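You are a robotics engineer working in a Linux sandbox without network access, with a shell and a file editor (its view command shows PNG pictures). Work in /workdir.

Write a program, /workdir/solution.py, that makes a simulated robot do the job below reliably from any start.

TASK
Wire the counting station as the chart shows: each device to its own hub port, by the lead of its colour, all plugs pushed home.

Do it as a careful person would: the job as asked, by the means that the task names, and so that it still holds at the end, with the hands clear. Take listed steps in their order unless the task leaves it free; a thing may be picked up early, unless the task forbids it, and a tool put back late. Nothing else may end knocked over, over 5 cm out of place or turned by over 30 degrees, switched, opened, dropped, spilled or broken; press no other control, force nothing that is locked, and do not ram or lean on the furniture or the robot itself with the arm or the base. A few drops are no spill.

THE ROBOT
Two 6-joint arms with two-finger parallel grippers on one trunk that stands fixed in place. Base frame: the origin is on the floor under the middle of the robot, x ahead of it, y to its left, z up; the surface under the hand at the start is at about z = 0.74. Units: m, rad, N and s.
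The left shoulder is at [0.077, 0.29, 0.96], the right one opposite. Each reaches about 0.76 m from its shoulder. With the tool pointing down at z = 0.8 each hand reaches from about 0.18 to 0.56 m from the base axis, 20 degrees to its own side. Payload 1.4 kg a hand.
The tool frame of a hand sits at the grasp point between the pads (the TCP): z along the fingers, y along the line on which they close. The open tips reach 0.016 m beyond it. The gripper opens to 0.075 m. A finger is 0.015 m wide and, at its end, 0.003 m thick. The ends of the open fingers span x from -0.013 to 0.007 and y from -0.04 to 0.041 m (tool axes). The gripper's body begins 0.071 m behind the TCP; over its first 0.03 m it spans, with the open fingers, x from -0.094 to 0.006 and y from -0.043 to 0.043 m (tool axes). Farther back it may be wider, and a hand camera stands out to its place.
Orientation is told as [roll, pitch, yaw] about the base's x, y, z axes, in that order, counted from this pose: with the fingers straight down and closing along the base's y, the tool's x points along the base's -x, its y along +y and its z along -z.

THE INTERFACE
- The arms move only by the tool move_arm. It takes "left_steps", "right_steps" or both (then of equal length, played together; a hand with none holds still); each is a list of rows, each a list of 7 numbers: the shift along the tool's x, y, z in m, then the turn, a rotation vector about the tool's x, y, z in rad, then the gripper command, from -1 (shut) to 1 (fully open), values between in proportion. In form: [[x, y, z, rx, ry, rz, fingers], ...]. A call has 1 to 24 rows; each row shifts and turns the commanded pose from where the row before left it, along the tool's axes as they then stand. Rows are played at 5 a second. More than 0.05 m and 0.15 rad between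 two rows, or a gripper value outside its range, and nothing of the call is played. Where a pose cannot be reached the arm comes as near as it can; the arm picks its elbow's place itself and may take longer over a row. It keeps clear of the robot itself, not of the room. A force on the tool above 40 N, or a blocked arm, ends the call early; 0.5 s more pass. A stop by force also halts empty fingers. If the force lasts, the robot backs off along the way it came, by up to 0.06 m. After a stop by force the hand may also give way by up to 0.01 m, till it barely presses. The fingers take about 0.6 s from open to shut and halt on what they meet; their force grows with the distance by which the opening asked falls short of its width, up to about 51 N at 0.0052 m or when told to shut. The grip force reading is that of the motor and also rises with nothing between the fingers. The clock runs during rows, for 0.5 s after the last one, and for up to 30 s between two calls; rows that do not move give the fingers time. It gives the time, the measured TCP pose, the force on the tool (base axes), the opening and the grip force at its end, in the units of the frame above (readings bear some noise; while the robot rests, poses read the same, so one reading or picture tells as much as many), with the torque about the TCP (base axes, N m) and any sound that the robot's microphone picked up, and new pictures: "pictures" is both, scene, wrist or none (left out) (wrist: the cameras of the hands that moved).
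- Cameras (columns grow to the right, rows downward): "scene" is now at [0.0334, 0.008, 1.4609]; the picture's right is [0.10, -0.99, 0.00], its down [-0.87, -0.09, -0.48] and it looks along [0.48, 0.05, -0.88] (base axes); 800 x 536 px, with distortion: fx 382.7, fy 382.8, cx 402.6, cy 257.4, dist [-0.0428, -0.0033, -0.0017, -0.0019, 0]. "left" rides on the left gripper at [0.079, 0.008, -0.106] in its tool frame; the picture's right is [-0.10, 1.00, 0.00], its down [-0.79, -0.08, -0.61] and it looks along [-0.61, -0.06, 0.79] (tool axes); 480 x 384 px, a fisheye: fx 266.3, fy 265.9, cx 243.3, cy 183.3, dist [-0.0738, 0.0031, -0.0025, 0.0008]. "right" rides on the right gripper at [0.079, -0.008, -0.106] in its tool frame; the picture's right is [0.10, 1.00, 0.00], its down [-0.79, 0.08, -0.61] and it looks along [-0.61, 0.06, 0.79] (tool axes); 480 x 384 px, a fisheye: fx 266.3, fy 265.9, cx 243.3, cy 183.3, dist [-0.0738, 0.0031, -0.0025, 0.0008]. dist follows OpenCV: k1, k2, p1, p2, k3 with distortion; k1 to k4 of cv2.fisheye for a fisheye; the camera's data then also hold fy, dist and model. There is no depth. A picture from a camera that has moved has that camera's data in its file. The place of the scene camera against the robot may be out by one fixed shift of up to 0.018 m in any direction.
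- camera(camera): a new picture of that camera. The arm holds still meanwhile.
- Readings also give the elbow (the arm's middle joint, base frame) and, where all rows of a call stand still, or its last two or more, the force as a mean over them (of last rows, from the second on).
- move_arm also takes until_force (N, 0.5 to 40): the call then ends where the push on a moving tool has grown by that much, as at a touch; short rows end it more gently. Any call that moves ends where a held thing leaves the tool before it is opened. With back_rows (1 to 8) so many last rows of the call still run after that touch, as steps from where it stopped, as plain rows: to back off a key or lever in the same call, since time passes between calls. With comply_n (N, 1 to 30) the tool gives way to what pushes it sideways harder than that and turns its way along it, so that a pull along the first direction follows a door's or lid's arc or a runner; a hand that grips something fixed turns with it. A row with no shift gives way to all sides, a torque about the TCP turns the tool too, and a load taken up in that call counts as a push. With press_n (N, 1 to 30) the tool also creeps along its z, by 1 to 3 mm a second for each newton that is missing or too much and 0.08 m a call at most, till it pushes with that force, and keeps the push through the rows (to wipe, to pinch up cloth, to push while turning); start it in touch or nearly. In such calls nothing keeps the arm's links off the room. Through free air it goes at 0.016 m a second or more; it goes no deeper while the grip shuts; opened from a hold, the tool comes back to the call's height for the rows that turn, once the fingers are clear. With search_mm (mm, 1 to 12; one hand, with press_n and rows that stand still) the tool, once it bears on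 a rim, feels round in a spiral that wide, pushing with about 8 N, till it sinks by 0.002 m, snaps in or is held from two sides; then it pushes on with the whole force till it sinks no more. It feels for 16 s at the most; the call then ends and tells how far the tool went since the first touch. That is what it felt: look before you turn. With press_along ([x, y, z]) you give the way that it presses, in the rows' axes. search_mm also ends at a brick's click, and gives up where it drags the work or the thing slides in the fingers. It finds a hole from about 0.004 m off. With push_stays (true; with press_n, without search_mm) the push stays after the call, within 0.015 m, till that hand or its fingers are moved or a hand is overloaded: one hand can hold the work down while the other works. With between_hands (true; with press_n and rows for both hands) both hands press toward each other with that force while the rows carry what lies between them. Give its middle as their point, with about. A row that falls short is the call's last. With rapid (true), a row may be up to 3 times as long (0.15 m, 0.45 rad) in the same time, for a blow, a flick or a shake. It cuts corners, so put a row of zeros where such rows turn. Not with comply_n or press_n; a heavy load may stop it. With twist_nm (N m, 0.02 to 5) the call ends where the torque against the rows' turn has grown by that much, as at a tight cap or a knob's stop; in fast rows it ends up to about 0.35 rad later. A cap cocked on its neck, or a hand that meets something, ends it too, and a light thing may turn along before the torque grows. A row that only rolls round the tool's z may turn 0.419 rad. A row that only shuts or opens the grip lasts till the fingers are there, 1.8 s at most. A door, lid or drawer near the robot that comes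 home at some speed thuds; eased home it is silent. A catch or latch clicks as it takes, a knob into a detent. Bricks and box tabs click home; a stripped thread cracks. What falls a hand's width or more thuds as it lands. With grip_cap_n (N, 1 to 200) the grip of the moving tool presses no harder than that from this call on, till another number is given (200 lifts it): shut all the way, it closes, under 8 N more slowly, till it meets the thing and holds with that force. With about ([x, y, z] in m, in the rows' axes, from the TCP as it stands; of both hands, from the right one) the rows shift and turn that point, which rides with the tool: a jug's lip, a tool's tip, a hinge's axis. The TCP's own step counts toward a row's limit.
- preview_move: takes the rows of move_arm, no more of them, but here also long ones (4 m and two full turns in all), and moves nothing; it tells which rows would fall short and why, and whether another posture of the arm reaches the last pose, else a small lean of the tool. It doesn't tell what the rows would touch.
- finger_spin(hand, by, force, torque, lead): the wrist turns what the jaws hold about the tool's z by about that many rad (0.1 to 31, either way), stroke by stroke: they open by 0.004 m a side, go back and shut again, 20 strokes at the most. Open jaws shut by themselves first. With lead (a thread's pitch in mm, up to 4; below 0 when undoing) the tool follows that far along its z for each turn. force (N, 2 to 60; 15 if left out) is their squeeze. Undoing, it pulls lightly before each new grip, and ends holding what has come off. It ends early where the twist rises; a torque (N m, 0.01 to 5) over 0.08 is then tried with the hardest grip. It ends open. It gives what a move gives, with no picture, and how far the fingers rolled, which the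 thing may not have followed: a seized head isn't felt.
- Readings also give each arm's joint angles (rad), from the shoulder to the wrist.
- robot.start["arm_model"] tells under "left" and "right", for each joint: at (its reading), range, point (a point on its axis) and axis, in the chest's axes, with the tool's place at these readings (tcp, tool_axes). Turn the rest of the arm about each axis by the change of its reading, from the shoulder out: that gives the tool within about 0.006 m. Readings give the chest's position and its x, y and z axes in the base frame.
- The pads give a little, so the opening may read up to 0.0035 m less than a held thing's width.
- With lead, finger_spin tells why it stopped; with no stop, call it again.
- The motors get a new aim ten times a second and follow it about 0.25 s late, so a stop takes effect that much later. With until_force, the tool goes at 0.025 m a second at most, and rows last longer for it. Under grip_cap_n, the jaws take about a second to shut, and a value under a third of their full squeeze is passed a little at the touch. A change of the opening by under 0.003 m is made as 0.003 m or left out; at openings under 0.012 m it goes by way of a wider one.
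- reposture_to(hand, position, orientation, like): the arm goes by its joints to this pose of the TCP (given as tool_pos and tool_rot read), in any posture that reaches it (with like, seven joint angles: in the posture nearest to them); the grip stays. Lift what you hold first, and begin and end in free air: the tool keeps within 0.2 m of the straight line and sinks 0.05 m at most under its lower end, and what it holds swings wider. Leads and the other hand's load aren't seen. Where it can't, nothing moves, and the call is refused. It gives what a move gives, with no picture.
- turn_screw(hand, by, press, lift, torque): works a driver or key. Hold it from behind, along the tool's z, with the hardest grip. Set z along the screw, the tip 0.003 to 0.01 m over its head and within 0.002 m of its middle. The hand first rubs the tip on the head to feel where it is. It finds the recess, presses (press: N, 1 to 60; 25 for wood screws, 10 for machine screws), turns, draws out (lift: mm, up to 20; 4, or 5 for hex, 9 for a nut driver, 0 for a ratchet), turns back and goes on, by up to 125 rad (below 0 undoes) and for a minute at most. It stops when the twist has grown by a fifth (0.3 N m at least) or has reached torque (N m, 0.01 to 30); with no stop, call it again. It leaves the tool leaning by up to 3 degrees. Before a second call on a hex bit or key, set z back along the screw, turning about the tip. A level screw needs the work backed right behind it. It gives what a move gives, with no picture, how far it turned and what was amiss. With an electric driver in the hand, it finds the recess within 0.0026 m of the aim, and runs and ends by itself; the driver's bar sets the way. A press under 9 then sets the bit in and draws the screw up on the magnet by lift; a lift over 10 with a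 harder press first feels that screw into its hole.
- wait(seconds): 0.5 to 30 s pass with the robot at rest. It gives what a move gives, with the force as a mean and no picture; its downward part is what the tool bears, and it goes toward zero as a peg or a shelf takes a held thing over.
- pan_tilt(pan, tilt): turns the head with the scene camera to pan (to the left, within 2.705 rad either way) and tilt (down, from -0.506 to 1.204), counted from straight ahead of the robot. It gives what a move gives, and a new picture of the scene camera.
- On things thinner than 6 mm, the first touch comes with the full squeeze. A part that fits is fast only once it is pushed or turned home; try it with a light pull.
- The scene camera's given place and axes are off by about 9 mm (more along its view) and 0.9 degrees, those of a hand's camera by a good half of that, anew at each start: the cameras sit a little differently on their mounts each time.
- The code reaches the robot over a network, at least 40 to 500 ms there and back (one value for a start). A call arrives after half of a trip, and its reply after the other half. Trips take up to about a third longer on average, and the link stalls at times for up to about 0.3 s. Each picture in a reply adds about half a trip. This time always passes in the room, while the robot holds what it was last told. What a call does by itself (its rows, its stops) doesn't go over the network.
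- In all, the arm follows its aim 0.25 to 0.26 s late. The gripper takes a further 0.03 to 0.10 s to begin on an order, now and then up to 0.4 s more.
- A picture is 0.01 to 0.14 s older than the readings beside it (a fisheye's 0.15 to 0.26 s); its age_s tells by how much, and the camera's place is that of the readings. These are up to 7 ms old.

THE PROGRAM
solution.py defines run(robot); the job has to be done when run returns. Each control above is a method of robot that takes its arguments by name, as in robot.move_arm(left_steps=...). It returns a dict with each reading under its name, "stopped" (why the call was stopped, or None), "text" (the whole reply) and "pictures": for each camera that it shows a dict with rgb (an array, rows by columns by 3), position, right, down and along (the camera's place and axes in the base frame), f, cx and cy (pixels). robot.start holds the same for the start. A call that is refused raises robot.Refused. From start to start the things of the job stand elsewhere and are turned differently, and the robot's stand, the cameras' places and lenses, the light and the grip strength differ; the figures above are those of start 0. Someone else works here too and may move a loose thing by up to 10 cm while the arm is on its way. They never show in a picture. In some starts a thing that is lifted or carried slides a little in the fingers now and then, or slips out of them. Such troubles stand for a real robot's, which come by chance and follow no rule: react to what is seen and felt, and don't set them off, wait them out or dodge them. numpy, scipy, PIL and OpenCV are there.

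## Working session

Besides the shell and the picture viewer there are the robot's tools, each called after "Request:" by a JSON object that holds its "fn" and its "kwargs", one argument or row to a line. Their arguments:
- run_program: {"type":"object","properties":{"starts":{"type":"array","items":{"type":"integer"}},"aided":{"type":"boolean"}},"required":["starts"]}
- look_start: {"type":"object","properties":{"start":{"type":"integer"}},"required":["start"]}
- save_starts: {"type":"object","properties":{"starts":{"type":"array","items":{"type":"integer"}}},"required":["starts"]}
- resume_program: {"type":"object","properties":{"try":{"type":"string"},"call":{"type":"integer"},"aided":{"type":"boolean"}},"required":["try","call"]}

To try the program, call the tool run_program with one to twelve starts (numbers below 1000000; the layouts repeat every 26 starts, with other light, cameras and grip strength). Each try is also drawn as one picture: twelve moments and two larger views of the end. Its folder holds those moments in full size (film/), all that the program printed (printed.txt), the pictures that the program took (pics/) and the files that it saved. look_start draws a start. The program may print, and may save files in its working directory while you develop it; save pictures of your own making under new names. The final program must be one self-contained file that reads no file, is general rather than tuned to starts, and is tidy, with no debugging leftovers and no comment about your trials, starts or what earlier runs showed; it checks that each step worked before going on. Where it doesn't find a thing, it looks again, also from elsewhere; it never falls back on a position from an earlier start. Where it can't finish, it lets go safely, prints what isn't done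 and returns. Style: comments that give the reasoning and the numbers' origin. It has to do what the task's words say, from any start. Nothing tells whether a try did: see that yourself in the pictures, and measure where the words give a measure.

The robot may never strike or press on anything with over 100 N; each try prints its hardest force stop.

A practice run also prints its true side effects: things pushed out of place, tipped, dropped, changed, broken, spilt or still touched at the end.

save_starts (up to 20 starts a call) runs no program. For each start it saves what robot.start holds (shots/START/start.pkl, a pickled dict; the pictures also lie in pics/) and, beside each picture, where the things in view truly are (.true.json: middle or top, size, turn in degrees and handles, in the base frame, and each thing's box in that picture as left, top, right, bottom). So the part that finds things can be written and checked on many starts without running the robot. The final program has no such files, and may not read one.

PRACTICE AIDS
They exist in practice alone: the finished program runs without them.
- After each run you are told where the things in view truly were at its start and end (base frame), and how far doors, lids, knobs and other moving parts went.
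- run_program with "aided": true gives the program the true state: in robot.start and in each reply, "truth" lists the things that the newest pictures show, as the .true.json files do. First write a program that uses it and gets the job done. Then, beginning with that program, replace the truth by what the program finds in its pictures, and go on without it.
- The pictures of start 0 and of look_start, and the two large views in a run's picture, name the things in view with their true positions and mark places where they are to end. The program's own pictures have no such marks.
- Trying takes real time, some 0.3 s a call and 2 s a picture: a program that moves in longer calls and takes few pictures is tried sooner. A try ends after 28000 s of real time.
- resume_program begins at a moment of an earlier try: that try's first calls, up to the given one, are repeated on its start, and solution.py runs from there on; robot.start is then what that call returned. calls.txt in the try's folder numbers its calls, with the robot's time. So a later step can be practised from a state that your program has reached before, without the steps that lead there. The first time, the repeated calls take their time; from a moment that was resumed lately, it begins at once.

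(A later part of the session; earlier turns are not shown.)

```bash
cd /workdir; sed -n 990,1290p dev/sol.py
```

```text
LEAN_STEP = 0.006       # so much higher may one finger end than the other: under the thinnest plug's 7.8 mm
ON_EDGE = 0.95          # a plug that is rolled further than this is taken by its broad faces
TRAIL_Z = 0.085         # over the plugs that are home, yet so low that a cable cannot fall on a device
LANE_X = -0.095         # from here back, the hand passes all devices at that height
PUSHES = (12, 19, 25, 30)       # N; plugs need 6 to 24 N by their kind, and get little more than it takes
ROCKING = [(0.04, 0), (0, 0.04), (-0.04, 0), (0, -0.04)]    # pitch and yaw, rad: about the play of a tip in its port
HOME_GAP = 0.0018       # a plug that is home is flush; one that waits at its catch stands out by 3 mm


def port_frame(port):
    return shift(0, PORTS[port][1], PORT_Z)


def surroundings(view, port, colour):
    """The pixels where a plug at this port has no outline: its label, and the plugs and cables beside it."""
    canvas = np.zeros(view.value.shape, np.float32)
    corners = np.array(list(product([0], (-0.5, 0.5), (-0.5, 0.5)))) * [0, *LABEL_SIZE]
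    paint(canvas, view.project(corners + [0, PORTS[port][1], LABEL_Z]))
    return np.max([canvas] + [mask for other, mask in view.masks.items() if other != colour], axis=0)


def widened(mask, pixels=2):
    return cv2.dilate(mask, np.ones((2 * pixels + 1,) * 2))


class Grasp(namedtuple("Grasp", "arm pitch reverse lean", defaults=(False, 0))):
    """A way to take a plug by its sides. Only a hand that is pitched back over the cable can plug it in.

    A hand that leans to a side (+1 or -1) gets past a device; one finger then ends higher, but still beside the plug.
    """

    def roll(self, plug):
        """Pads are too rough to set a rolled plug straight, so the hand rolls with it."""
        roll = plug.roll - np.copysign(np.pi / 2, plug.roll) * (abs(plug.roll) > ON_EDGE)
        return np.clip(roll, -MOST_ROLL, MOST_ROLL) if abs(roll) > 0.07 else 0

    def opening(self, plug):
        return min(plug.shape.extent(plug.roll - self.roll(plug)) + FINGER_ROOM, OPEN_WIDTH)

    def tool(self, plug):
        """The tool's pose, with the fingers' ends 1 mm over the level of the plug's underside."""
        roll = self.roll(plug) + self.lean * LEAN_STEP / self.opening(plug)
        axes = euler(roll, tilt(plug.frame), heading(plug.frame)) @ hand_axes(0, self.pitch, np.pi * self.reverse)
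        end = apply(plug.frame, [-0.010 if self.reverse else -0.016 if plug.kind == "pair" else HELD_AT, 0, 0])
        underside = 0 if end[2] < 0.02 else end[2] - plug.shape.height / 2
        end[2] = underside + 0.001 + abs(np.sin(roll)) * self.opening(plug) / 2
        return pose(axes, end - axes @ FINGER_END)

    def carried(self, plug, frame):
        """The tool's pose once it has carried the plug to this one."""
        return frame @ inverse(plug.frame) @ self.tool(plug)

    def fits(self, plug, boxes, room=0.005, carried_to=None):
        """Whether the hand has room and reach at the plug, or with the plug once that is carried to a pose."""
        tool = self.tool(plug) if carried_to is None else self.carried(plug, carried_to)
        return (self.arm.clearance(tool, self.opening(plug), boxes) > room
                and self.arm.reaches(tool, shift(0, 0, 0.05) @ tool))


class Hold:
    """A plug that a hand closes on."""

    def __init__(self, grasp, plug):
        self.arm, self.plug, self.grasp = grasp.arm, plug, grasp
        self.held = None        # the plug's frame in the tool's
        self.aim = np.zeros(3)  # what friction and sag take from a move at the port, added to the next one
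        self.model = None       # the arm as it was known just before the port; pecks are all reckoned by that one
        self.run_up = None      # joint turns from there to where a peck starts
        self.port = self.witness = None     # where it is being plugged in, and the other arm, which watches that

    def tool(self, frame):
        return frame @ inverse(self.held)

    def check(self):
        if self.arm.width < 0.004:
            raise Trouble("the plug slipped out")

    # -- taking and laying down ---------------------------------------------
    def take(self):
        """From a hover to fingers shut on a lying plug. Each look corrects what the last move missed."""
        arm = self.arm
        goal = self.grasp.tool(self.plug)
        for _ in range(4):
            arm.opening = self.grasp.opening(self.plug)
            arm.move(shift(0, 0, 0.014) @ goal, speed=0.1)
            arm.settle(shift(0, 0, 0.014) @ goal, 0.002, 2)
            if arm.pose[2, 3] - goal[2, 3] > 0.02:
                raise Trouble("something holds the hand up")
            # Aimed 2 mm too deep, the fingers' ends surely come down on the table.
            view = arm.look(arm.nudge(0, 0, -0.016, 0.04, picture=True))
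            self.plug = self.plug.fit_lying(view, 0.0025, widened(arm.finger_mask(view), 1))
            if self.plug.match < 0.35:
                raise Trouble("the plug is not between the fingers")
            goal = self.grasp.tool(self.plug)
            miss = euler(0, 0, -heading(self.plug.frame)) @ (apply(arm.pose, FINGER_END) - apply(goal, FINGER_END))
            askew = euler(0, 0, -heading(self.plug.frame)) @ rotvec(arm.pose[:3, :3] @ goal[:3, :3].T)
            if abs(miss[0]) < 0.003 and abs(miss[1]) < 0.006 and miss[2] < 0.0035 and abs(askew[0]) < 0.1:
                return self.close()
            if miss[2] > 0.012:     # higher than a finger that has landed on a plug
                break
            arm.nudge(0, 0, 0.035, 0.08)
        raise Trouble("the fingers do not come down beside the plug")

    def take_in_port(self):
        """The same for a plug that sticks in its port. No table stops the fingers there, so they go well past it."""
        goal = shift(0, 0, -0.003) @ self.grasp.tool(self.plug)
        self.arm.move(shift(0, 0, 0.014) @ goal, speed=0.1)
        self.arm.settle(shift(0, 0, 0.014) @ goal, 0.002, 2)
        self.arm.nudge(0, 0, -0.014, 0.04)
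        self.arm.settle(goal, 0.001, 3)
        self.close()

    def close(self):
        """Closing pads centre the plug and turn its length along them."""
        arm, held = self.arm, inverse(self.arm.pose) @ self.plug.frame
        arm.squeeze = LIGHT_GRIP
        arm.grip(0, rest=6)
        self.check()
        if self.plug.kind != "pair":    # squeezed hard, two plugs would ride up on each other
            if arm.width > np.hypot(self.plug.shape.width, self.plug.shape.height) + 0.001:
                raise Trouble("the fingers hold more than the plug")
            arm.squeeze = FIRM_GRIP
            arm.grip(0, rest=2)
        along = unit(held[:3, 0] * [1, 0, 1])
        across = [0, np.sign(held[1, 1]), 0] if self.flush else unit(np.cross(held[:3, 2], along))
        middle = self.plug.shape.middle
        self.held = pose(np.c_[along, across, np.cross(along, across)], apply(held, middle) * [1, 0, 1]) @ shift(*-middle)

    @property
    def flush(self):
        """Whether the opening is the plug's width. Held by its corners, or with a cable, it is wider."""
        return -0.0012 < self.arm.width + PAD_GIVE - self.plug.shape.width < 0.0009

    def carry(self, goal, height, lane=True, run_in=(0, 0, 0)):
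        """Take the tool up to a height, across (if asked, first back from the devices) and down to this pose."""
        arm = self.arm
        arm.local = np.eye(4)
        up = arm.highest(arm.pose, height)
        out = shift(min(0, LANE_X - up[0, 3]), 0, 0) @ up
        over = arm.highest(shift(*-np.array(run_in)) @ goal, height)
        arm.move(up, *[out][:lane and arm.reaches(out, margin=0.04)],
                 over if arm.reaches(over, margin=0.04) else arm.highest(goal, height), speed=0.12)
        self.check()
        arm.move(goal, speed=0.1)
        self.check()

    def lay(self):
        """Down until a finger's end is on the table, and let go."""
        arm = self.arm
        arm.touch_down()
        if self.plug.kind != "pair" or arm.width < 0.022:
            return self.let_go()
        pair = self.plug.squeezed(arm.pose @ self.held)
        arm.grip(arm.width + FINGER_ROOM, rest=2)
        view = arm.look(arm.nudge(0, 0, 0.035, 0.08, picture=True))
        seen = pair.fit_lying(view, 0.003, arm.finger_mask(view))
        self.part(seen if seen.match > 0.6 and seen.tidy else pair)

    def let_go(self):
        self.arm.grip(min(self.arm.width + FINGER_ROOM, OPEN_WIDTH), rest=2, may_stop=True)
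        self.arm.nudge(0, 0, 0.035, 0.06)

    def part(self, pair):
        """Friction keeps two laid plugs together. Shut fingers go down between their cables and open a gap."""
        arm = self.arm
        between = np.mean([apply(plug.frame, [-BODY - CONE - 0.004, 0, 0]) for plug in pair.plugs], axis=0)
        above = shift(*([*between[:2], 0.014] - apply(arm.pose, FINGER_END))) @ arm.pose
        arm.opening, arm.squeeze = 0, FIRM_GRIP
        arm.move(shift(0, 0, 0.015) @ above, above, speed=0.06, rest=1)
        arm.settle(above, 0.0015, 3)
        arm.touch_down()
        # Pushed at the back only, the plugs would just turn their noses together; so on between the bodies.
        arm.grip(0.013, rest=2)
        arm.nudge(*0.026 * pair.frame[:2, 0], 0.004, 0.04)      # rising a little, or the fingers would dig in
        self.let_go()

    # -- plugging in --------------------------------------------------------
    def measure(self, reply):
        """Where the plug is now. The own camera places the hand; the other sees from the side how the plug has slid.

        Returns where the hand alone has brought the tip, without that slide.
        """
        def covered(view):
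            return np.maximum(self.plug.silhouette(view, 5), widened(self.arm.finger_mask(view)))

        self.check()
        self.plug.frame = self.arm.pose @ self.held
        self.arm.look(reply, lambda view: self.plug.silhouette(view, 5), learn=self.tip[0] < -0.002)
        self.plug.frame = self.arm.pose @ self.held
        brought = self.tip
        view = self.witness.look(hidden=covered)
        hidden = widened(np.maximum(self.arm.finger_mask(view), surroundings(view, self.port, self.plug.colour)), 1)
        # At the port the plug's front merges with the label, so how far it sticks out can only be seen before that.
        clear = brought[0] < -0.002
        along, across, tipped = (0.002, 0.002, 0.08) if clear else (0.0003, 0.001, 0.04)

        def trial(x, z, angle):
            pads = self.plug.frame @ shift(HELD_AT, 0, 0) @ pose(turn([0, angle, 0]), [x, 0, z])
            return (self.plug.moved(pads @ shift(-HELD_AT, 0, 0))
                    .fit(view, [along, 0.0001, across, 0.002, tipped, 0.002], (3, 2, 2), pads, hidden))

        plug = trial(0, 0, 0)
        # In deep shadow there is little outline to fit; the plug then counts as held more or less as before.
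        trust = np.clip((plug.match - 0.45) / 0.35, 0, 1)
        if plug.match < 0.7:
            slides = product((0, -0.005, 0.005) if brought[0] < -0.01 else (0,), (0, -0.004, 0.004), (0, -0.25, 0.25))
            slid = max((trial(*slide) for slide in slides), key=lambda other: other.support)
            if slid.match > 0.6 and slid.support > 1.1 * plug.support + 2:
                plug, trust = slid, 1
        plug.frame = self.plug.frame @ twist_pose(trust * pose_twist(inverse(self.plug.frame) @ plug.frame))
        self.plug, self.held = plug, inverse(self.arm.pose) @ plug.frame
        return brought

    @property
    def tip(self):
        """The end of the plug's tip, counted from the middle of the port's mouth."""
        return apply(inverse(port_frame(self.port)) @ self.plug.frame, [self.plug.shape.tip, 0, 0])

    def joints(self, x, y=0.0, z=0.0, force=0.0, lean=(0, 0)):
        """The joint commands that bring the tip to this place, along the port or leaning from it, and push."""
        tip = shift(self.plug.shape.tip, 0, 0)
        goal = port_frame(self.port) @ pose(euler(0, *lean), self.aim + [x, y, z]) @ inverse(tip)
        joints = self.model.joints_for(self.tool(goal))
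        return joints + self.model.wind_up(joints, (self.held @ tip)[:3, 3], [force, 0, 0])

    def go(self, way, speeds, picture=True):
        arm = self.arm
        rows = arm.rows_to([arm.chain(joints)[0] for joints in way], speeds)
        return arm.play(rows + [np.zeros(6)], picture, may_stop=True)

    def peck(self, y, z):
        """Draw back, come in slowly and press with some 9 N, which takes a tip that is in the mouth a little way in."""
        near = self.joints(-0.003, y, z)
        miss = self.measure(self.go([self.joints(-0.01, y, z), near + self.run_up, near + self.run_up, near,
                                     self.joints(0.004, y, z, 1), self.joints(0.004, y, z, 6)],
                                    [0.09, 0.06, 0.06, 0.025, 0.015, 0.05]))[1:] - [y, z]
        # A tip that misses the mouth skids some 2 mm further off as it is pressed, so only a part is made up for.
        self.aim[1:] -= np.sign(miss) * np.clip(np.abs(miss) - 0.0024, 0.4 * np.abs(miss), 0.003)

    @property
    def snapped(self):
        return "snap" in " ".join(self.arm.sounds)

    def entered(self, depth):
        """Whether the tip is in the mouth: seen that deep, or so well centred that rather its depth is misread."""
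        off = np.linalg.norm(self.tip[1:])
        return off < 0.0025 and self.tip[0] > (depth if off > 0.0008 else -0.001)

    def push(self):
        """Push ever harder until the plug snaps in, which is what tells that it is home. False on the rim, or if it binds."""
        for force in PUSHES:
            if self.snapped:
                break
            depth = self.tip[0]
            # Rocking frees a tip that binds, and the joints too, whose friction would keep back some 5 N of the push.
            way = [self.joints(depth + 0.002, force=force, lean=lean) for lean in [(0, 0), *ROCKING * (force > 20), (0, 0)]]
            reply = self.go(way + [self.joints(depth, force=3)], 0.07)
            if not self.snapped:
                self.measure(reply)
                if not self.entered(min(0.0022, depth + 0.0003)):    # on the rim it gets no further, or skids off
                    break
        return self.snapped

    def insert(self, port, witness, boxes):
        """Find the port by pecks, each aimed by pictures of the last, and push the plug home."""
        arm, self.port, self.witness = self.arm, port, witness
        arm.sounds.clear()
        self.measure(None)
        if arm.clearance(self.tool(port_frame(port)), arm.width, boxes) < -0.003:
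            raise Trouble("the plug has tipped in the fingers")
        # If every joint comes in from the same side each time, its friction leaves the same error each time.
        self.model = arm
        near = self.joints(-0.003)
        turns = self.joints(-0.018) - near
        self.run_up = np.copysign(np.maximum(np.abs(turns), FRICTION_SPAN), turns)
        if self.tip[0] < -0.002:
            self.measure(self.go([near + self.run_up] * 2 + [near], [0.06, 0.06, 0.025]))
        tip = apply(self.held, [self.plug.shape.tip, 0, 0])
        self.model, self.aim[1:] = copy(arm), (apply(arm.base @ arm.command, tip) - apply(arm.base @ arm.read, tip))[1:]
        # The mouth catches a tip within about 1 mm. Each miss makes the port less likely to be just there.
        spots = np.array(list(product(np.arange(-6, 7), repeat=2))) * 0.0005
        odds = (1 + ((spots / 0.001) ** 2).sum(1)) ** -2
        faults = 0
        for count in range(16):
            # A tip that seems to be on the rim is pushed now and then too, since its depth may be misread.
            if (self.snapped or self.entered(0.0008 if count % 4 < 3 else -0.002)) and self.push():
                # Slack first: joints that are still wound up would jerk the opening fingers into the device.
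                self.go([self.joints(self.plug.shape.tip)], 0.05, picture=False)
                return self.let_go()
            if count:
                odds *= 1 - 0.7 * np.exp(-((spots - self.tip[1:]) ** 2).sum(1) / 0.001 ** 2)
                faults += abs(self.tip[0]) > 0.004
            if faults == 3:
                raise Trouble("the plug binds, or something is in its way")
            self.peck(*spots[odds.argmax()])
        raise Trouble("the tip does not find the port")


# ---------------------------------------------------------------------------
# The job
# ---------------------------------------------------------------------------
```

```bash
cd /workdir; sed -n 1290,1540p dev/sol.py
```

```text
# ---------------------------------------------------------------------------
TABLE_AREA = (-0.205, 0.14, -0.62, 0.62)    # where leads are looked for: from the table's edge to the chart
NARROW = 0.011          # a finger does not get between two plugs that lie closer than this
ROUNDS = 3
FLATTEST = -0.78        # with a hand pitched back this far, its camera is 1 cm over the table
MOST_BEND = 0.9         # a plug that is laid down further round from its cable's pull flips when it is let go
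TIP_OVER = 0.8          # a plug on edge falls over from 0.5 to 0.7 rad on, by its kind
SPRING_BACK = 0.7       # else it turns back by about this share of that angle
CALIBRATION_POSES = [   # x, y, z, pitch, yaw for the left hand: they show labels and move every joint
    (-0.13, 0.14, 0.13, -0.5, -0.2), (-0.13, 0.22, 0.07, -0.55, -0.9), (-0.07, 0.05, 0.05, -0.65, 0),
    (-0.12, 0, 0.06, -0.4, 0.8), (-0.11, 0.06, 0.11, -0.1, 0)]
SPARE_POSES = [(-0.15, y, 0.1, -0.2, 0) for y in (0.1, 0.2, 0.02, 0.3, 0.15, 0.25)]


class Lead:
    def __init__(self, colour, ports):
        self.colour = colour
        self.hub, self.device = sorted(ports, key=lambda port: PORTS[port][0] != "hub")
        self.ports = [self.hub, self.device]
        self.side = np.sign(PORTS[self.device][1])
        # Every cable is 0.10 to 0.13 m longer than the way between its ports.
        self.length = abs(PORTS[self.hub][1] - PORTS[self.device][1]) + 0.12
        self.long = self.length > 0.3
        self.cells = np.zeros((0, 2))   # where the head camera last saw its colour on the table
        self.loose = []                 # and its plugs there
        self.staged = False             # whether it lies as well as a carry by both plugs can make it
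        self.tipping = 1                # the way that a plug on edge is tipped over next
        self.wrong = []                 # readings of plugs that the fingers or a closer look disproved


class Job:
    def __init__(self, robot):
        self.robot = robot
        self.arms = [Arm(robot, "left"), Arm(robot, "right")]
        self.station, self.view, self.hold, self.leads = None, None, None, []
        self.plugged = {}       # the plugs that are in their ports, home or not, as last seen
        self.failed = set()     # the grasps that have failed since the last one that held
        self.home = set()       # the ports whose plug was pushed home and has been flush at every look since

    # -- looking ------------------------------------------------------------
    def prepare(self):
        """Find the station, and learn each arm's errors from its labels."""
        for arm in self.arms:
            arm.opening = OPEN_WIDTH
            arm.park()
        for head in (None, (0, 1.0), (0.3, 1.0), (-0.3, 1.0), (0, 0.75)):
            reply = self.robot.pan_tilt(pan=head[0], tilt=head[1]) if head else self.robot.camera(camera="scene")
            self.view = View(reply["pictures"]["scene"])
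            self.station = find_station(self.view)
            if self.station:
                break
        else:
            raise Trouble("the station is not in sight")
        self.leads = [Lead(colour, [port for port, own in enumerate(self.station.colours) if own == colour])
                      for colour in COLOURS]
        for arm in self.arms:
            arm.station, arm.base = self.station, inverse(self.station.frame)
            for count, (x, y, z, pitch, yaw) in enumerate(CALIBRATION_POSES + SPARE_POSES):
                if count >= len(CALIBRATION_POSES) and arm.fingertip_pixels() is not None:
                    break
                arm.local = np.eye(4)
                goal = pose(hand_axes(0, pitch, yaw * arm.sign), [x, y * arm.sign, z])
                arm.note_fingertips(arm.look(arm.move(goal, picture=True)))
            arm.park()

    def survey(self):
        """A head picture with both arms out of the way."""
        if any("pop" in sound for arm in self.arms for sound in arm.sounds):    # a plug has come out somewhere
            self.inspect_all()
        self.clear_hands()
        view = View(self.robot.camera(camera="scene")["pictures"]["scene"])
        view.pose, self.view = self.view.pose, view
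        free = 1 - device_mask(view)
        for lead in self.leads:
            # A cable is two pixels wide here and pales by the blur; specks of grain are shorter than it.
            _, parts, sizes, _ = cv2.connectedComponentsWithStats((view.tints[lead.colour] * free > 0.7).astype(np.uint8))
            pixels = np.argwhere((parts > 0) & (sizes[parts, cv2.CC_STAT_AREA] > 12))[:, ::-1]
            cells = view.on_level(pixels, 0.004)[:, :2] if len(pixels) else np.zeros((0, 2))
            lead.cells = cells[np.all((cells > TABLE_AREA[::2]) & (cells < TABLE_AREA[1::2]), axis=1)]

    def look_down(self, x, y):
        """A picture from a hand that points down. It is finer than the head's and also shows what is beside the devices."""
        arm = self.engage(self.arms_for(y)[0])
        arm.opening = OPEN_WIDTH
        poses = [pose(hand_axes(0, pitch, 0), [x + 0.1 * pitch, y, SAFE_Z]) for pitch in (0, -0.1, -0.2, -0.35)]
        view = arm.look(arm.travel(next((goal for goal in poses if arm.reaches(goal, margin=0.04)), poses[-1]), picture=True))
        return view, arm.finger_mask(view)

    def seated(self, view, hidden, port):
        """The plug that this picture shows in the port, or None. One that has slipped from the hand may hang by its tip."""
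        colour, kind, mouth = self.station.colours[port], PORTS[port][2], port_frame(port)
        hidden = widened(np.maximum(hidden, surroundings(view, port, colour)), 1)

        def trial(gap, droop, yaw, spread):
            pivot = mouth @ pose(euler(0, -droop, yaw))
            return Plug(colour, kind, pivot @ shift(-gap, 0, 0)).fit(view, spread, (3, 2, 2), pivot, hidden)

        plug = max((trial(gap, 0, 0, [0.003, 0.0003, 0.0002, 0.02, 0.01, 0.02]) for gap in (0, 0.003, 0.006, 0.009)),
                   key=lambda plug: plug.match + 10 * plug.frame[0, 3])
        if plug.match < 0.75:
            hanging = max((trial(SHAPES[kind].tip * out, droop, yaw, [0.001, 0.0005, 0.0005, 0.03, 0.1, 0.1])
                           for out, droop, yaw in product((0.4, 0.8), (0.1, 0.3, 0.5, 0.7), (0, -0.2, 0.2))),
                          key=lambda plug: plug.support)
            if hanging.match > max(0.6, plug.match + 0.15):
                return hanging
        return plug if plug.match > 0.45 else None

    def inspect(self, *ports):
        """See from above which of these neighbouring ports hold a plug, and whether it is still flush."""
        self.let_go()
        middle, seen, flush = np.mean([PORTS[port][1] for port in ports]), {}, set()
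        for x, y in ((-0.04, 0), (-0.05, 0.06), (-0.05, -0.06)):
            view, hidden = self.look_down(x, middle + y)
            for port in set(ports) - flush:
                plug = self.seated(view, hidden, port)
                if plug:
                    seen[port] = plug
                    # A round plug has next to no shoulder, so its outline tells its depth less well.
                    if -plug.frame[0, 3] < HOME_GAP * (2 if plug.shape.round else 1):
                        flush.add(port)
            if flush >= self.home & set(ports):
                break
        self.home -= set(ports) - flush
        self.plugged = {**{port: plug for port, plug in self.plugged.items() if port not in ports}, **seen}

    def inspect_all(self):
        for arm in self.arms:
            arm.sounds.clear()
        for port in range(0, len(PORTS), 2):
            self.inspect(port, port + 1)

    def loose_plugs(self, lead, view, hidden=0, area=TABLE_AREA):
        """The lead's plugs that lie in an area of this picture, by their ports."""
        hidden = np.maximum(hidden, device_mask(view))
        for plug in self.plugged.values():
            hidden = np.maximum(hidden, plug.silhouette(view, 2))
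        ports = [port for port in lead.ports if port not in self.plugged]
        kinds = [PORTS[port][2] for port in ports]
        readings = [plug for plug in search(view, lead.colour, kinds, hidden, area)
                    if not any(plug.kind == other.kind and np.linalg.norm(plug.middle - other.middle) < 0.012
                               for other in lead.wrong)]
        return dict(zip(ports, share_out(readings, kinds).values()))

    def seek(self, lead, y):
        return self.loose_plugs(lead, *self.look_down(-0.07, y), (*TABLE_AREA[:2], y - 0.16, y + 0.16))

    def find(self, lead, *ports):
        """The plugs for these ports, from the head picture or else from closer by."""
        plugs = self.loose_plugs(lead, self.view)
        near = np.median(lead.cells[:, 1]) if len(lead.cells) else PORTS[ports[0]][1]
        for y in sorted((0.45, 0.27, 0.09, -0.09, -0.27, -0.45), key=lambda y: abs(y - near)):
            if not all(plugs[port] for port in ports):
                plugs = self.seek(lead, y)
        if not all(plugs[port] for port in ports):
            lead.wrong.clear()
            raise Trouble("a plug is not in sight")
        lead.loose = [plug for plug in plugs.values() if plug]
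        return [plugs[port] for port in ports]

    def other(self, arm):
        return self.arms[arm is self.arms[0]]

    def engage(self, arm):
        self.other(arm).park()
        return arm

    # -- planning -----------------------------------------------------------
    def boxes(self, but=None):
        """What the hand has to keep clear of: the devices and the plugs in them."""
        plugs = [(-BODY - CONE, 0, PORTS[port][1] - 0.009, PORTS[port][1] + 0.009, 0, PORT_Z + 0.006, 0)
                 for port in self.plugged if port != but]
        return np.array([*DEVICES, *plugs])

    def arms_for(self, *ys):
        return self.arms if sum(ys) > 0 else self.arms[::-1]

    def grasps(self, plug, y=0.0):
        """The ways to take a plug or a pair, class by class: upright with room to spare first, those that failed last."""
        arms, boxes = self.arms_for(plug.middle[1], y), self.boxes()
        for failed, (room, leans) in product((False, True), ((0.005, [0]), (0.005, [1, -1]), (0.001, [0, 1, -1]))):
            grasps = [Grasp(arm, pitch, reverse, lean)
                      for lean, pitch, reverse, arm in product(leans, (-0.3, -0.6, 0, FLATTEST), (False, True), arms)]
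            grasps = [grasp for grasp in grasps if (grasp in self.failed) == failed and grasp.fits(plug, boxes, room)]
            if grasps:
                yield grasps

    def plugging_grasps(self, plug, port):
        """The grasps with which this plug could be pushed home."""
        grasps = [Grasp(arm, pitch) for arm in self.arms_for(plug.middle[1], PORTS[port][1])
                  for pitch in (-0.7, -0.75, -0.6, -0.5, FLATTEST)]
        return [grasp for grasp in grasps if abs(plug.roll) < MOST_ROLL + 0.05
                and grasp.fits(plug, self.boxes(port), 0.002, port_frame(port))]

    def direct_grasp(self, plug, port):
        """One of those with which it can also be taken, or None."""
        grasps = [grasp for grasp in self.plugging_grasps(plug, port) if grasp not in self.failed]
        return next((grasp for room in (0.005, 0.001) for grasp in grasps if grasp.fits(plug, self.boxes(port), room)), None)

    def clutter(self, lead, plug):
        """All that lies on the table but for this plug and its cable."""
        return cKDTree(np.concatenate(
            [other.cells for other in self.leads if other is not lead] + [[[1.0, 0]]]
            + [mate.footprint / 1000 for mate in lead.loose if mate.kind != plug.kind]))

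    def within_length(self, lead, place):
        """Whether the cable reaches this place without tugging at a plug that is in its port."""
        return all(np.hypot(place[0] + BODY + CONE, place[1] - PORTS[port][1]) < lead.length - 0.05
                   for port in lead.ports if port in self.plugged)

    def spots(self, lead, plug):
        """Places to lay a plug down at, the best first, each with the heading that the plug will come to rest in."""
        taken = self.clutter(lead, plug)
        behind, boxes, spots = apply(plug.frame, [-0.13, 0, 0]), self.boxes(), []
        for x, y in product((-0.07, -0.09, -0.11, -0.13), np.arange(-0.45, 0.46, 0.015)):
            drawn = np.array([x, y]) - behind[:2]
            pull = np.arctan2(drawn[1], drawn[0])
            for bend in np.linspace(-MOST_BEND, MOST_BEND, 9):
                spot = lying(plug.colour, plug.kind, (x, y), pull + bend)
                cover = apply(spot.frame, np.outer(np.arange(0.01, -0.06, -0.015), [1, 0, 0]))
                if not self.within_length(lead, cover[-1]):
                    continue
                gaps = np.minimum(taken.query(cover[:, :2])[0], box_gaps(cover, boxes))
                rest = wrap(pull + (1 - SPRING_BACK) * bend)
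                cost = (np.maximum(0, 0.03 - gaps).sum() + 0.3 * np.linalg.norm(spot.middle - plug.middle)
                        + max(0, 0.11 - np.linalg.norm(drawn))      # a cable can be drawn but not pushed
                        + 0.03 * abs(rest) + 0.02 * bend ** 2)
                spots.append((cost, len(spots), spot, rest, wrap(pull - heading(plug.frame)) + bend))
        return [entry[2:] for entry in sorted(spots)[:500]]

    def detour(self, lead, plug, port):
        """A grasp, and the tool's pose at a free spot from which the plug can then be taken for plugging in."""
        boxes, spots = self.boxes(), self.spots(lead, plug)
        later = self.plugging_grasps(lying(plug.colour, plug.kind, plug.middle, 0), port)
        # The hand rolls a plug level, or one on edge past its tipping point: the other way if that did not last.
        rolls = [0] if abs(plug.roll) < ON_EDGE else [plug.roll + TIP_OVER * lead.tipping * way for way in (1, -1)]
        for grasps in self.grasps(plug):
            yaws = [hand_angles(grasp.tool(plug))[2] for grasp in grasps]
            # Best with room for a swing of 17 degrees either way; at the least, a step in the right direction.
            for roll, swings, (spot, rest, turned) in product(rolls, ((-0.3, 0.3), (0,), ()), spots):
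                spot = lying(plug.colour, plug.kind, spot.middle, heading(spot.frame), roll)
                # The hand has to go round the way that the cable does, or it winds the cable up.
                grasp = next((grasp for grasp, yaw in zip(grasps, yaws) if abs(yaw + turned) < np.pi
                              and grasp.fits(plug, boxes, carried_to=spot.frame)), None)
                laid = (lying(plug.colour, plug.kind, spot.middle, rest + swing) for swing in swings)
                if grasp and all(any(next_grasp.fits(way, boxes) for next_grasp in later) for way in laid):
                    return grasp, grasp.carried(plug, spot.frame)
        raise Trouble("no grasp reaches the plug")

    # -- acting -------------------------------------------------------------
    def hover(self, grasp, plug):
        """A picture from 5 cm over a grasp; a little aside where a device is close, since only this picture makes the aim exact."""
```

```bash
cd /workdir; sed -n 1540,1790p dev/sol.py
```

```text
        """A picture from 5 cm over a grasp; a little aside where a device is close, since only this picture makes the aim exact."""
        arm = self.engage(grasp.arm)
        arm.opening = grasp.opening(plug)
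        goals = [shift(x, y, 0.05) @ grasp.tool(plug) for x, y in ((0, 0), (-0.01, 0), (0, 0.01), (0, -0.01))]
        goal = max(goals, key=lambda goal: (arm.reaches(goal, margin=0.04),
                                            min(arm.clearance(goal, arm.opening, self.boxes()), 0.01)))
        return arm.look(arm.travel(goal, picture=True))

    def fetch(self, lead, port, plug):
        """Take a loose plug. Returns the spot to lay it at, or None if it can go straight into its port."""
        for _ in range(4):
            grasp, spot = self.direct_grasp(plug, port), None
            if not grasp:
                grasp, spot = self.detour(lead, plug, port)
            seen = plug.found_again(self.hover(grasp, plug))
            if seen.match < 0.55:
                seen = self.seek(lead, np.clip(plug.middle[1], -0.45, 0.45))[port]
                if not seen:
                    lead.wrong.append(plug)
                    raise Trouble("the plug is not where it was seen")
                plug = seen
                continue
            planned, plug = plug, seen
            if (grasp.fits(plug, self.boxes(), 0.001) and abs(np.sin(plug.roll - planned.roll)) < MOST_ROLL
                    and np.linalg.norm(plug.middle - planned.middle) < 0.02):
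                break
        else:
            raise Trouble("the looks at the plug do not agree")
        self.hold = hold = Hold(grasp, plug)
        hold.take()
        self.failed.clear()
        hold.check()
        if spot is None and not hold.flush:
            if abs(grasp.arm.width + PAD_GIVE - SHAPES[PORTS[sum(lead.ports) - port][2]].width) < 0.0008:
                lead.wrong.append(plug)     # it is the lead's other plug
            raise Trouble(f"the fingers hold {1000 * grasp.arm.width:.1f} mm, which is not the plug's width")
        lead.wrong.clear()
        if abs(plug.roll) > ON_EDGE:
            lead.tipping *= -1
        return spot

    def way_to(self, goal):
        """The height for carrying one plug, and whether by the lane. Low is best: lifted, it twists its lead over."""
        low, high = sorted((goal[1, 3], self.hold.arm.pose[1, 3]))
        crossing = any(low - 0.02 < PORTS[port][1] < high + 0.02 for port in self.plugged)
        return (TRAIL_Z, True) if crossing else (PORT_Z + 0.014, False)

    def lay_at(self, spot):
        self.hold.carry(shift(0, 0, 0.015) @ spot, *self.way_to(spot))
        self.hold.lay()
        self.hold = None

    def watch(self, arm, port):
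        """Bring this hand to where its camera sees the port from the side, over the cables and clear of the other hand."""
        arm.opening = 0.02
        for gap, pitch, yaw in product((0.135, 0.16), (-0.75, -0.5), (1.2, 1.0, 0.8)):
            axes = hand_axes(0, pitch, -yaw * arm.sign)
            end = np.array([-0.025 - gap / np.tan(yaw), PORTS[port][1] + gap * arm.sign, 0.08])
            goal = pose(axes, end - axes @ FINGER_END)
            if arm.reaches(goal) and arm.clearance(goal, arm.opening, self.boxes()) > 0.01:
                try:
                    arm.travel(goal, 0.11, rest=1)
                    return arm
                except Trouble:     # the robot keeps its arms further apart than that
                    continue
        raise Trouble("the other hand cannot watch the port")

    def plug_in(self, port):
        """Push the held plug home, and see that it stays when the hand is off."""
        witness = self.watch(self.other(self.hold.arm), port)
        self.hold.insert(port, witness, self.boxes())
        self.plugged[port], self.hold = self.hold.plug, None
        self.home.add(port)
        witness.park()
        self.inspect(port)

    def retake(self, port):
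        """A plug sticks in its port but is not home: push it on if it is straight, else draw it out and lay it down."""
        level = self.plugged.pop(port).moved(shift(-0.003, 0, 0) @ port_frame(port))
        grasp = self.direct_grasp(level, port)
        if not grasp:
            raise Trouble("no grasp reaches the plug in its port")
        view = self.hover(grasp, level)
        plug = self.seated(view, grasp.arm.finger_mask(view), port)
        if not plug:
            raise Trouble("the plug is not in its port after all")
        # The hand cannot pitch back with a drooping plug: its camera would be in the table.
        self.hold = Hold(grasp._replace(pitch=grasp.pitch - tilt(plug.frame)), plug)
        self.hold.take_in_port()
        if abs(tilt(plug.frame)) > 0.15:
            return self.let_go()
        self.plug_in(port)

    def connect(self, lead, port):
        """One step towards having this plug home: turn it the right way, plug it in, or push it the last bit."""
        if port in self.plugged:
            return self.retake(port)
        plug, = self.find(lead, port)
        pair = Pair(lead.loose) if len(lead.loose) == 2 else None
        if pair and pair.tidy and pair.gap < NARROW:
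            return self.separate(pair)
        spot = self.fetch(lead, port, plug)
        if spot is not None:
            return self.lay_at(spot)
        goal = self.hold.tool(shift(-0.018 - self.hold.plug.shape.tip, 0, 0) @ port_frame(port))
        self.hold.carry(goal, *self.way_to(goal))
        self.plug_in(port)

    def bay(self, lead):
        """The y at which a lead is laid out: its first plug then goes straight in, and leaves room at the second."""
        return PORTS[lead.device][1] + 0.034 if lead.long else PORTS[lead.hub][1] - 0.034

    def crowding(self, lead, frame):
        """How much of other leads lies where this one would, with its plugs at that frame."""
        x, y, _ = apply(inverse(frame), np.concatenate(
            [np.pad(other.cells, ((0, 0), (0, 1))) for other in self.leads if other is not lead])).T
        return np.count_nonzero((np.abs(y) < 0.048) & (x < 0.03) & (x > (-0.07 if lead.long else -0.15)))

    def berth(self, lead, pair, yaw):
        """The frame to lay a pair at: its bay if that is free, else a free place outside the other short lead's."""
        def frame(y):
            return pose(euler(0, 0, yaw), [-0.05 - 0.045 * abs(np.sin(yaw)), y, 0.005]) @ shift(BODY / 2, 0, 0)

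        bays = [self.bay(other) for other in self.leads if other is not lead and not other.long]
        places = [y for y in self.bay(lead) + np.arange(-0.4, 0.401, 0.01)
                  if abs(y) < 0.4 and all(abs(y - bay) > 0.1 for bay in bays) and (y * lead.side > 0 or not lead.long)]
        return frame(min(places, key=lambda y: abs(y - self.bay(lead)) + 0.02 * self.crowding(lead, frame(y))))

    def approach(self, grasp, pair):
        """Bring the hand over a pair, and see from there that the grasp still suits it."""
        pair = pair.found_again(self.hover(grasp, pair))
        if pair.match < 0.55 or not pair.tidy or not grasp.fits(pair, self.boxes(), 0.001):
            raise Trouble("the lead is not where it was seen")
        self.hold = Hold(grasp, pair)
        return pair

    def separate(self, pair):
        grasps = next(self.grasps(pair), None)
        if not grasps:
            raise Trouble("no grasp reaches the lead")
        pair = self.approach(grasps[0], pair)
        self.hold.part(pair)
        self.hold = None

    def lay_out(self, lead):
        """Carry a whole lead by both plugs to its bay, facing the devices as nearly as a hand can turn it."""
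        pair, boxes = Pair(self.find(lead, *lead.ports)), self.boxes()
        if not pair.tidy:
            lead.staged = True
            return
        # A long lead lies aslant, with its loop to the outside: the table is not deep enough for it.
        berths = [self.berth(lead, pair, yaw) for yaw in -lead.side * np.arange(0.5 * lead.long, 1.9, 0.1)]
        if pair.middle[0] > -0.06:      # from beside a device it may have to be drawn into the open first
            berths.append(shift(-0.05, 0, 0) @ pair.frame)
        berth, grasp = next(((berth, grasp) for grasps in self.grasps(pair, self.bay(lead)) for berth in berths
                             for grasp in grasps if grasp.fits(pair, boxes, carried_to=berth)), (None, None))
        if not grasp:
            raise Trouble("no grasp reaches the lead")
        twist = pose_twist(inverse(berth) @ pair.frame)
        if np.linalg.norm(twist[:2]) < 0.025 and abs(twist[5]) < 0.45:
            lead.staged = True
            return
        goal = grasp.carried(pair, berth)
        self.approach(grasp, pair)
        self.hold.take()
        self.failed.clear()
        # The loop hangs clear of the table on the way, and is then drawn out behind the plugs.
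        height, run_in = (0.2, 0.07) if lead.long and abs(twist[5]) > 1.2 else (0.1, 0.04)
        self.hold.carry(shift(0, 0, 0.012) @ goal, height, run_in=run_in * berth[:3, 0])
        self.hold.lay()
        self.hold = None

    def let_go(self):
        """After trouble: set down what a hand holds, well back from the devices."""
        hold, self.hold = self.hold, None
        if not hold:
            return
        arm = hold.arm
        if hold.held is None:
            self.failed.add(hold.grasp)
        if arm.opening == 0 and arm.width > 0.004 and apply(arm.pose, FINGER_END)[2] > 0.012:
            arm.nudge(min(0, -0.09 - arm.pose[0, 3]), 0, 0, 0.05)
            hold.lay()
        else:
            hold.let_go()

    def clear_hands(self):
        self.let_go()
        for arm in self.arms:
            arm.park()

    def attempt(self, step, *arguments):
        """Whether a step went through. A picture that shows too little can also make a fit fail."""
        try:
            step(*arguments)
            return True
        except (Trouble, self.robot.Refused, ValueError, cv2.error) as trouble:
            print("Setback:", trouble)
            return False

    def afresh(self, step, *arguments):
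        """Attempt a step with empty hands, on a new head picture."""
        return self.attempt(self.survey) and self.attempt(step, *arguments)

    def stage(self, lead):
        """A wrist turns too little for a long lead to get there in one carry."""
        lead.staged = any(port in self.plugged for port in lead.ports)
        for _ in range(4):
            if not lead.staged:
                self.afresh(self.lay_out, lead)

    def wire(self, lead):
        """The plug that lies before its port goes in first; the other's long way then leaves no end loose."""
        for port in lead.ports[::-1] if lead.long else lead.ports:
            for _ in range(7):
                if port not in self.home and not self.afresh(self.connect, lead, port):
                    self.attempt(self.inspect, port)    # the plug may have stayed in the port

    def work(self):
        if not any(self.attempt(self.prepare) for _ in range(2)):
            return
        self.attempt(self.survey)
        # The short leads lie on each other's side, so the first may have to wait beside its bay for the second.
        first, second = sorted((lead for lead in self.leads if not lead.long),
                               key=lambda lead: self.crowding(lead, shift(-0.036, self.bay(lead), 0)))
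        for _ in range(ROUNDS):
            for lead in (first, second, first):
                self.stage(lead)
            for lead in sorted(self.leads, key=lambda lead: lead.long):
                if lead.long:
                    self.stage(lead)
                self.wire(lead)
            self.attempt(self.inspect_all)
            if len(self.home) == len(PORTS):
                break

    def report(self):
        colours = self.station.colours if self.station else ["unseen"] * len(PORTS)
        missing = [f"the {colour} lead at the {name}" for port, ((name, _, _), colour) in enumerate(zip(PORTS, colours))
                   if port not in self.home]
        print("Not plugged home: " + ", ".join(missing) + "." if missing else "All eight plugs are home.")


def run(robot):
    job = Job(robot)
    try:
        job.work()
    finally:
        any(job.attempt(job.clear_hands) for _ in range(2))
        job.report()
```

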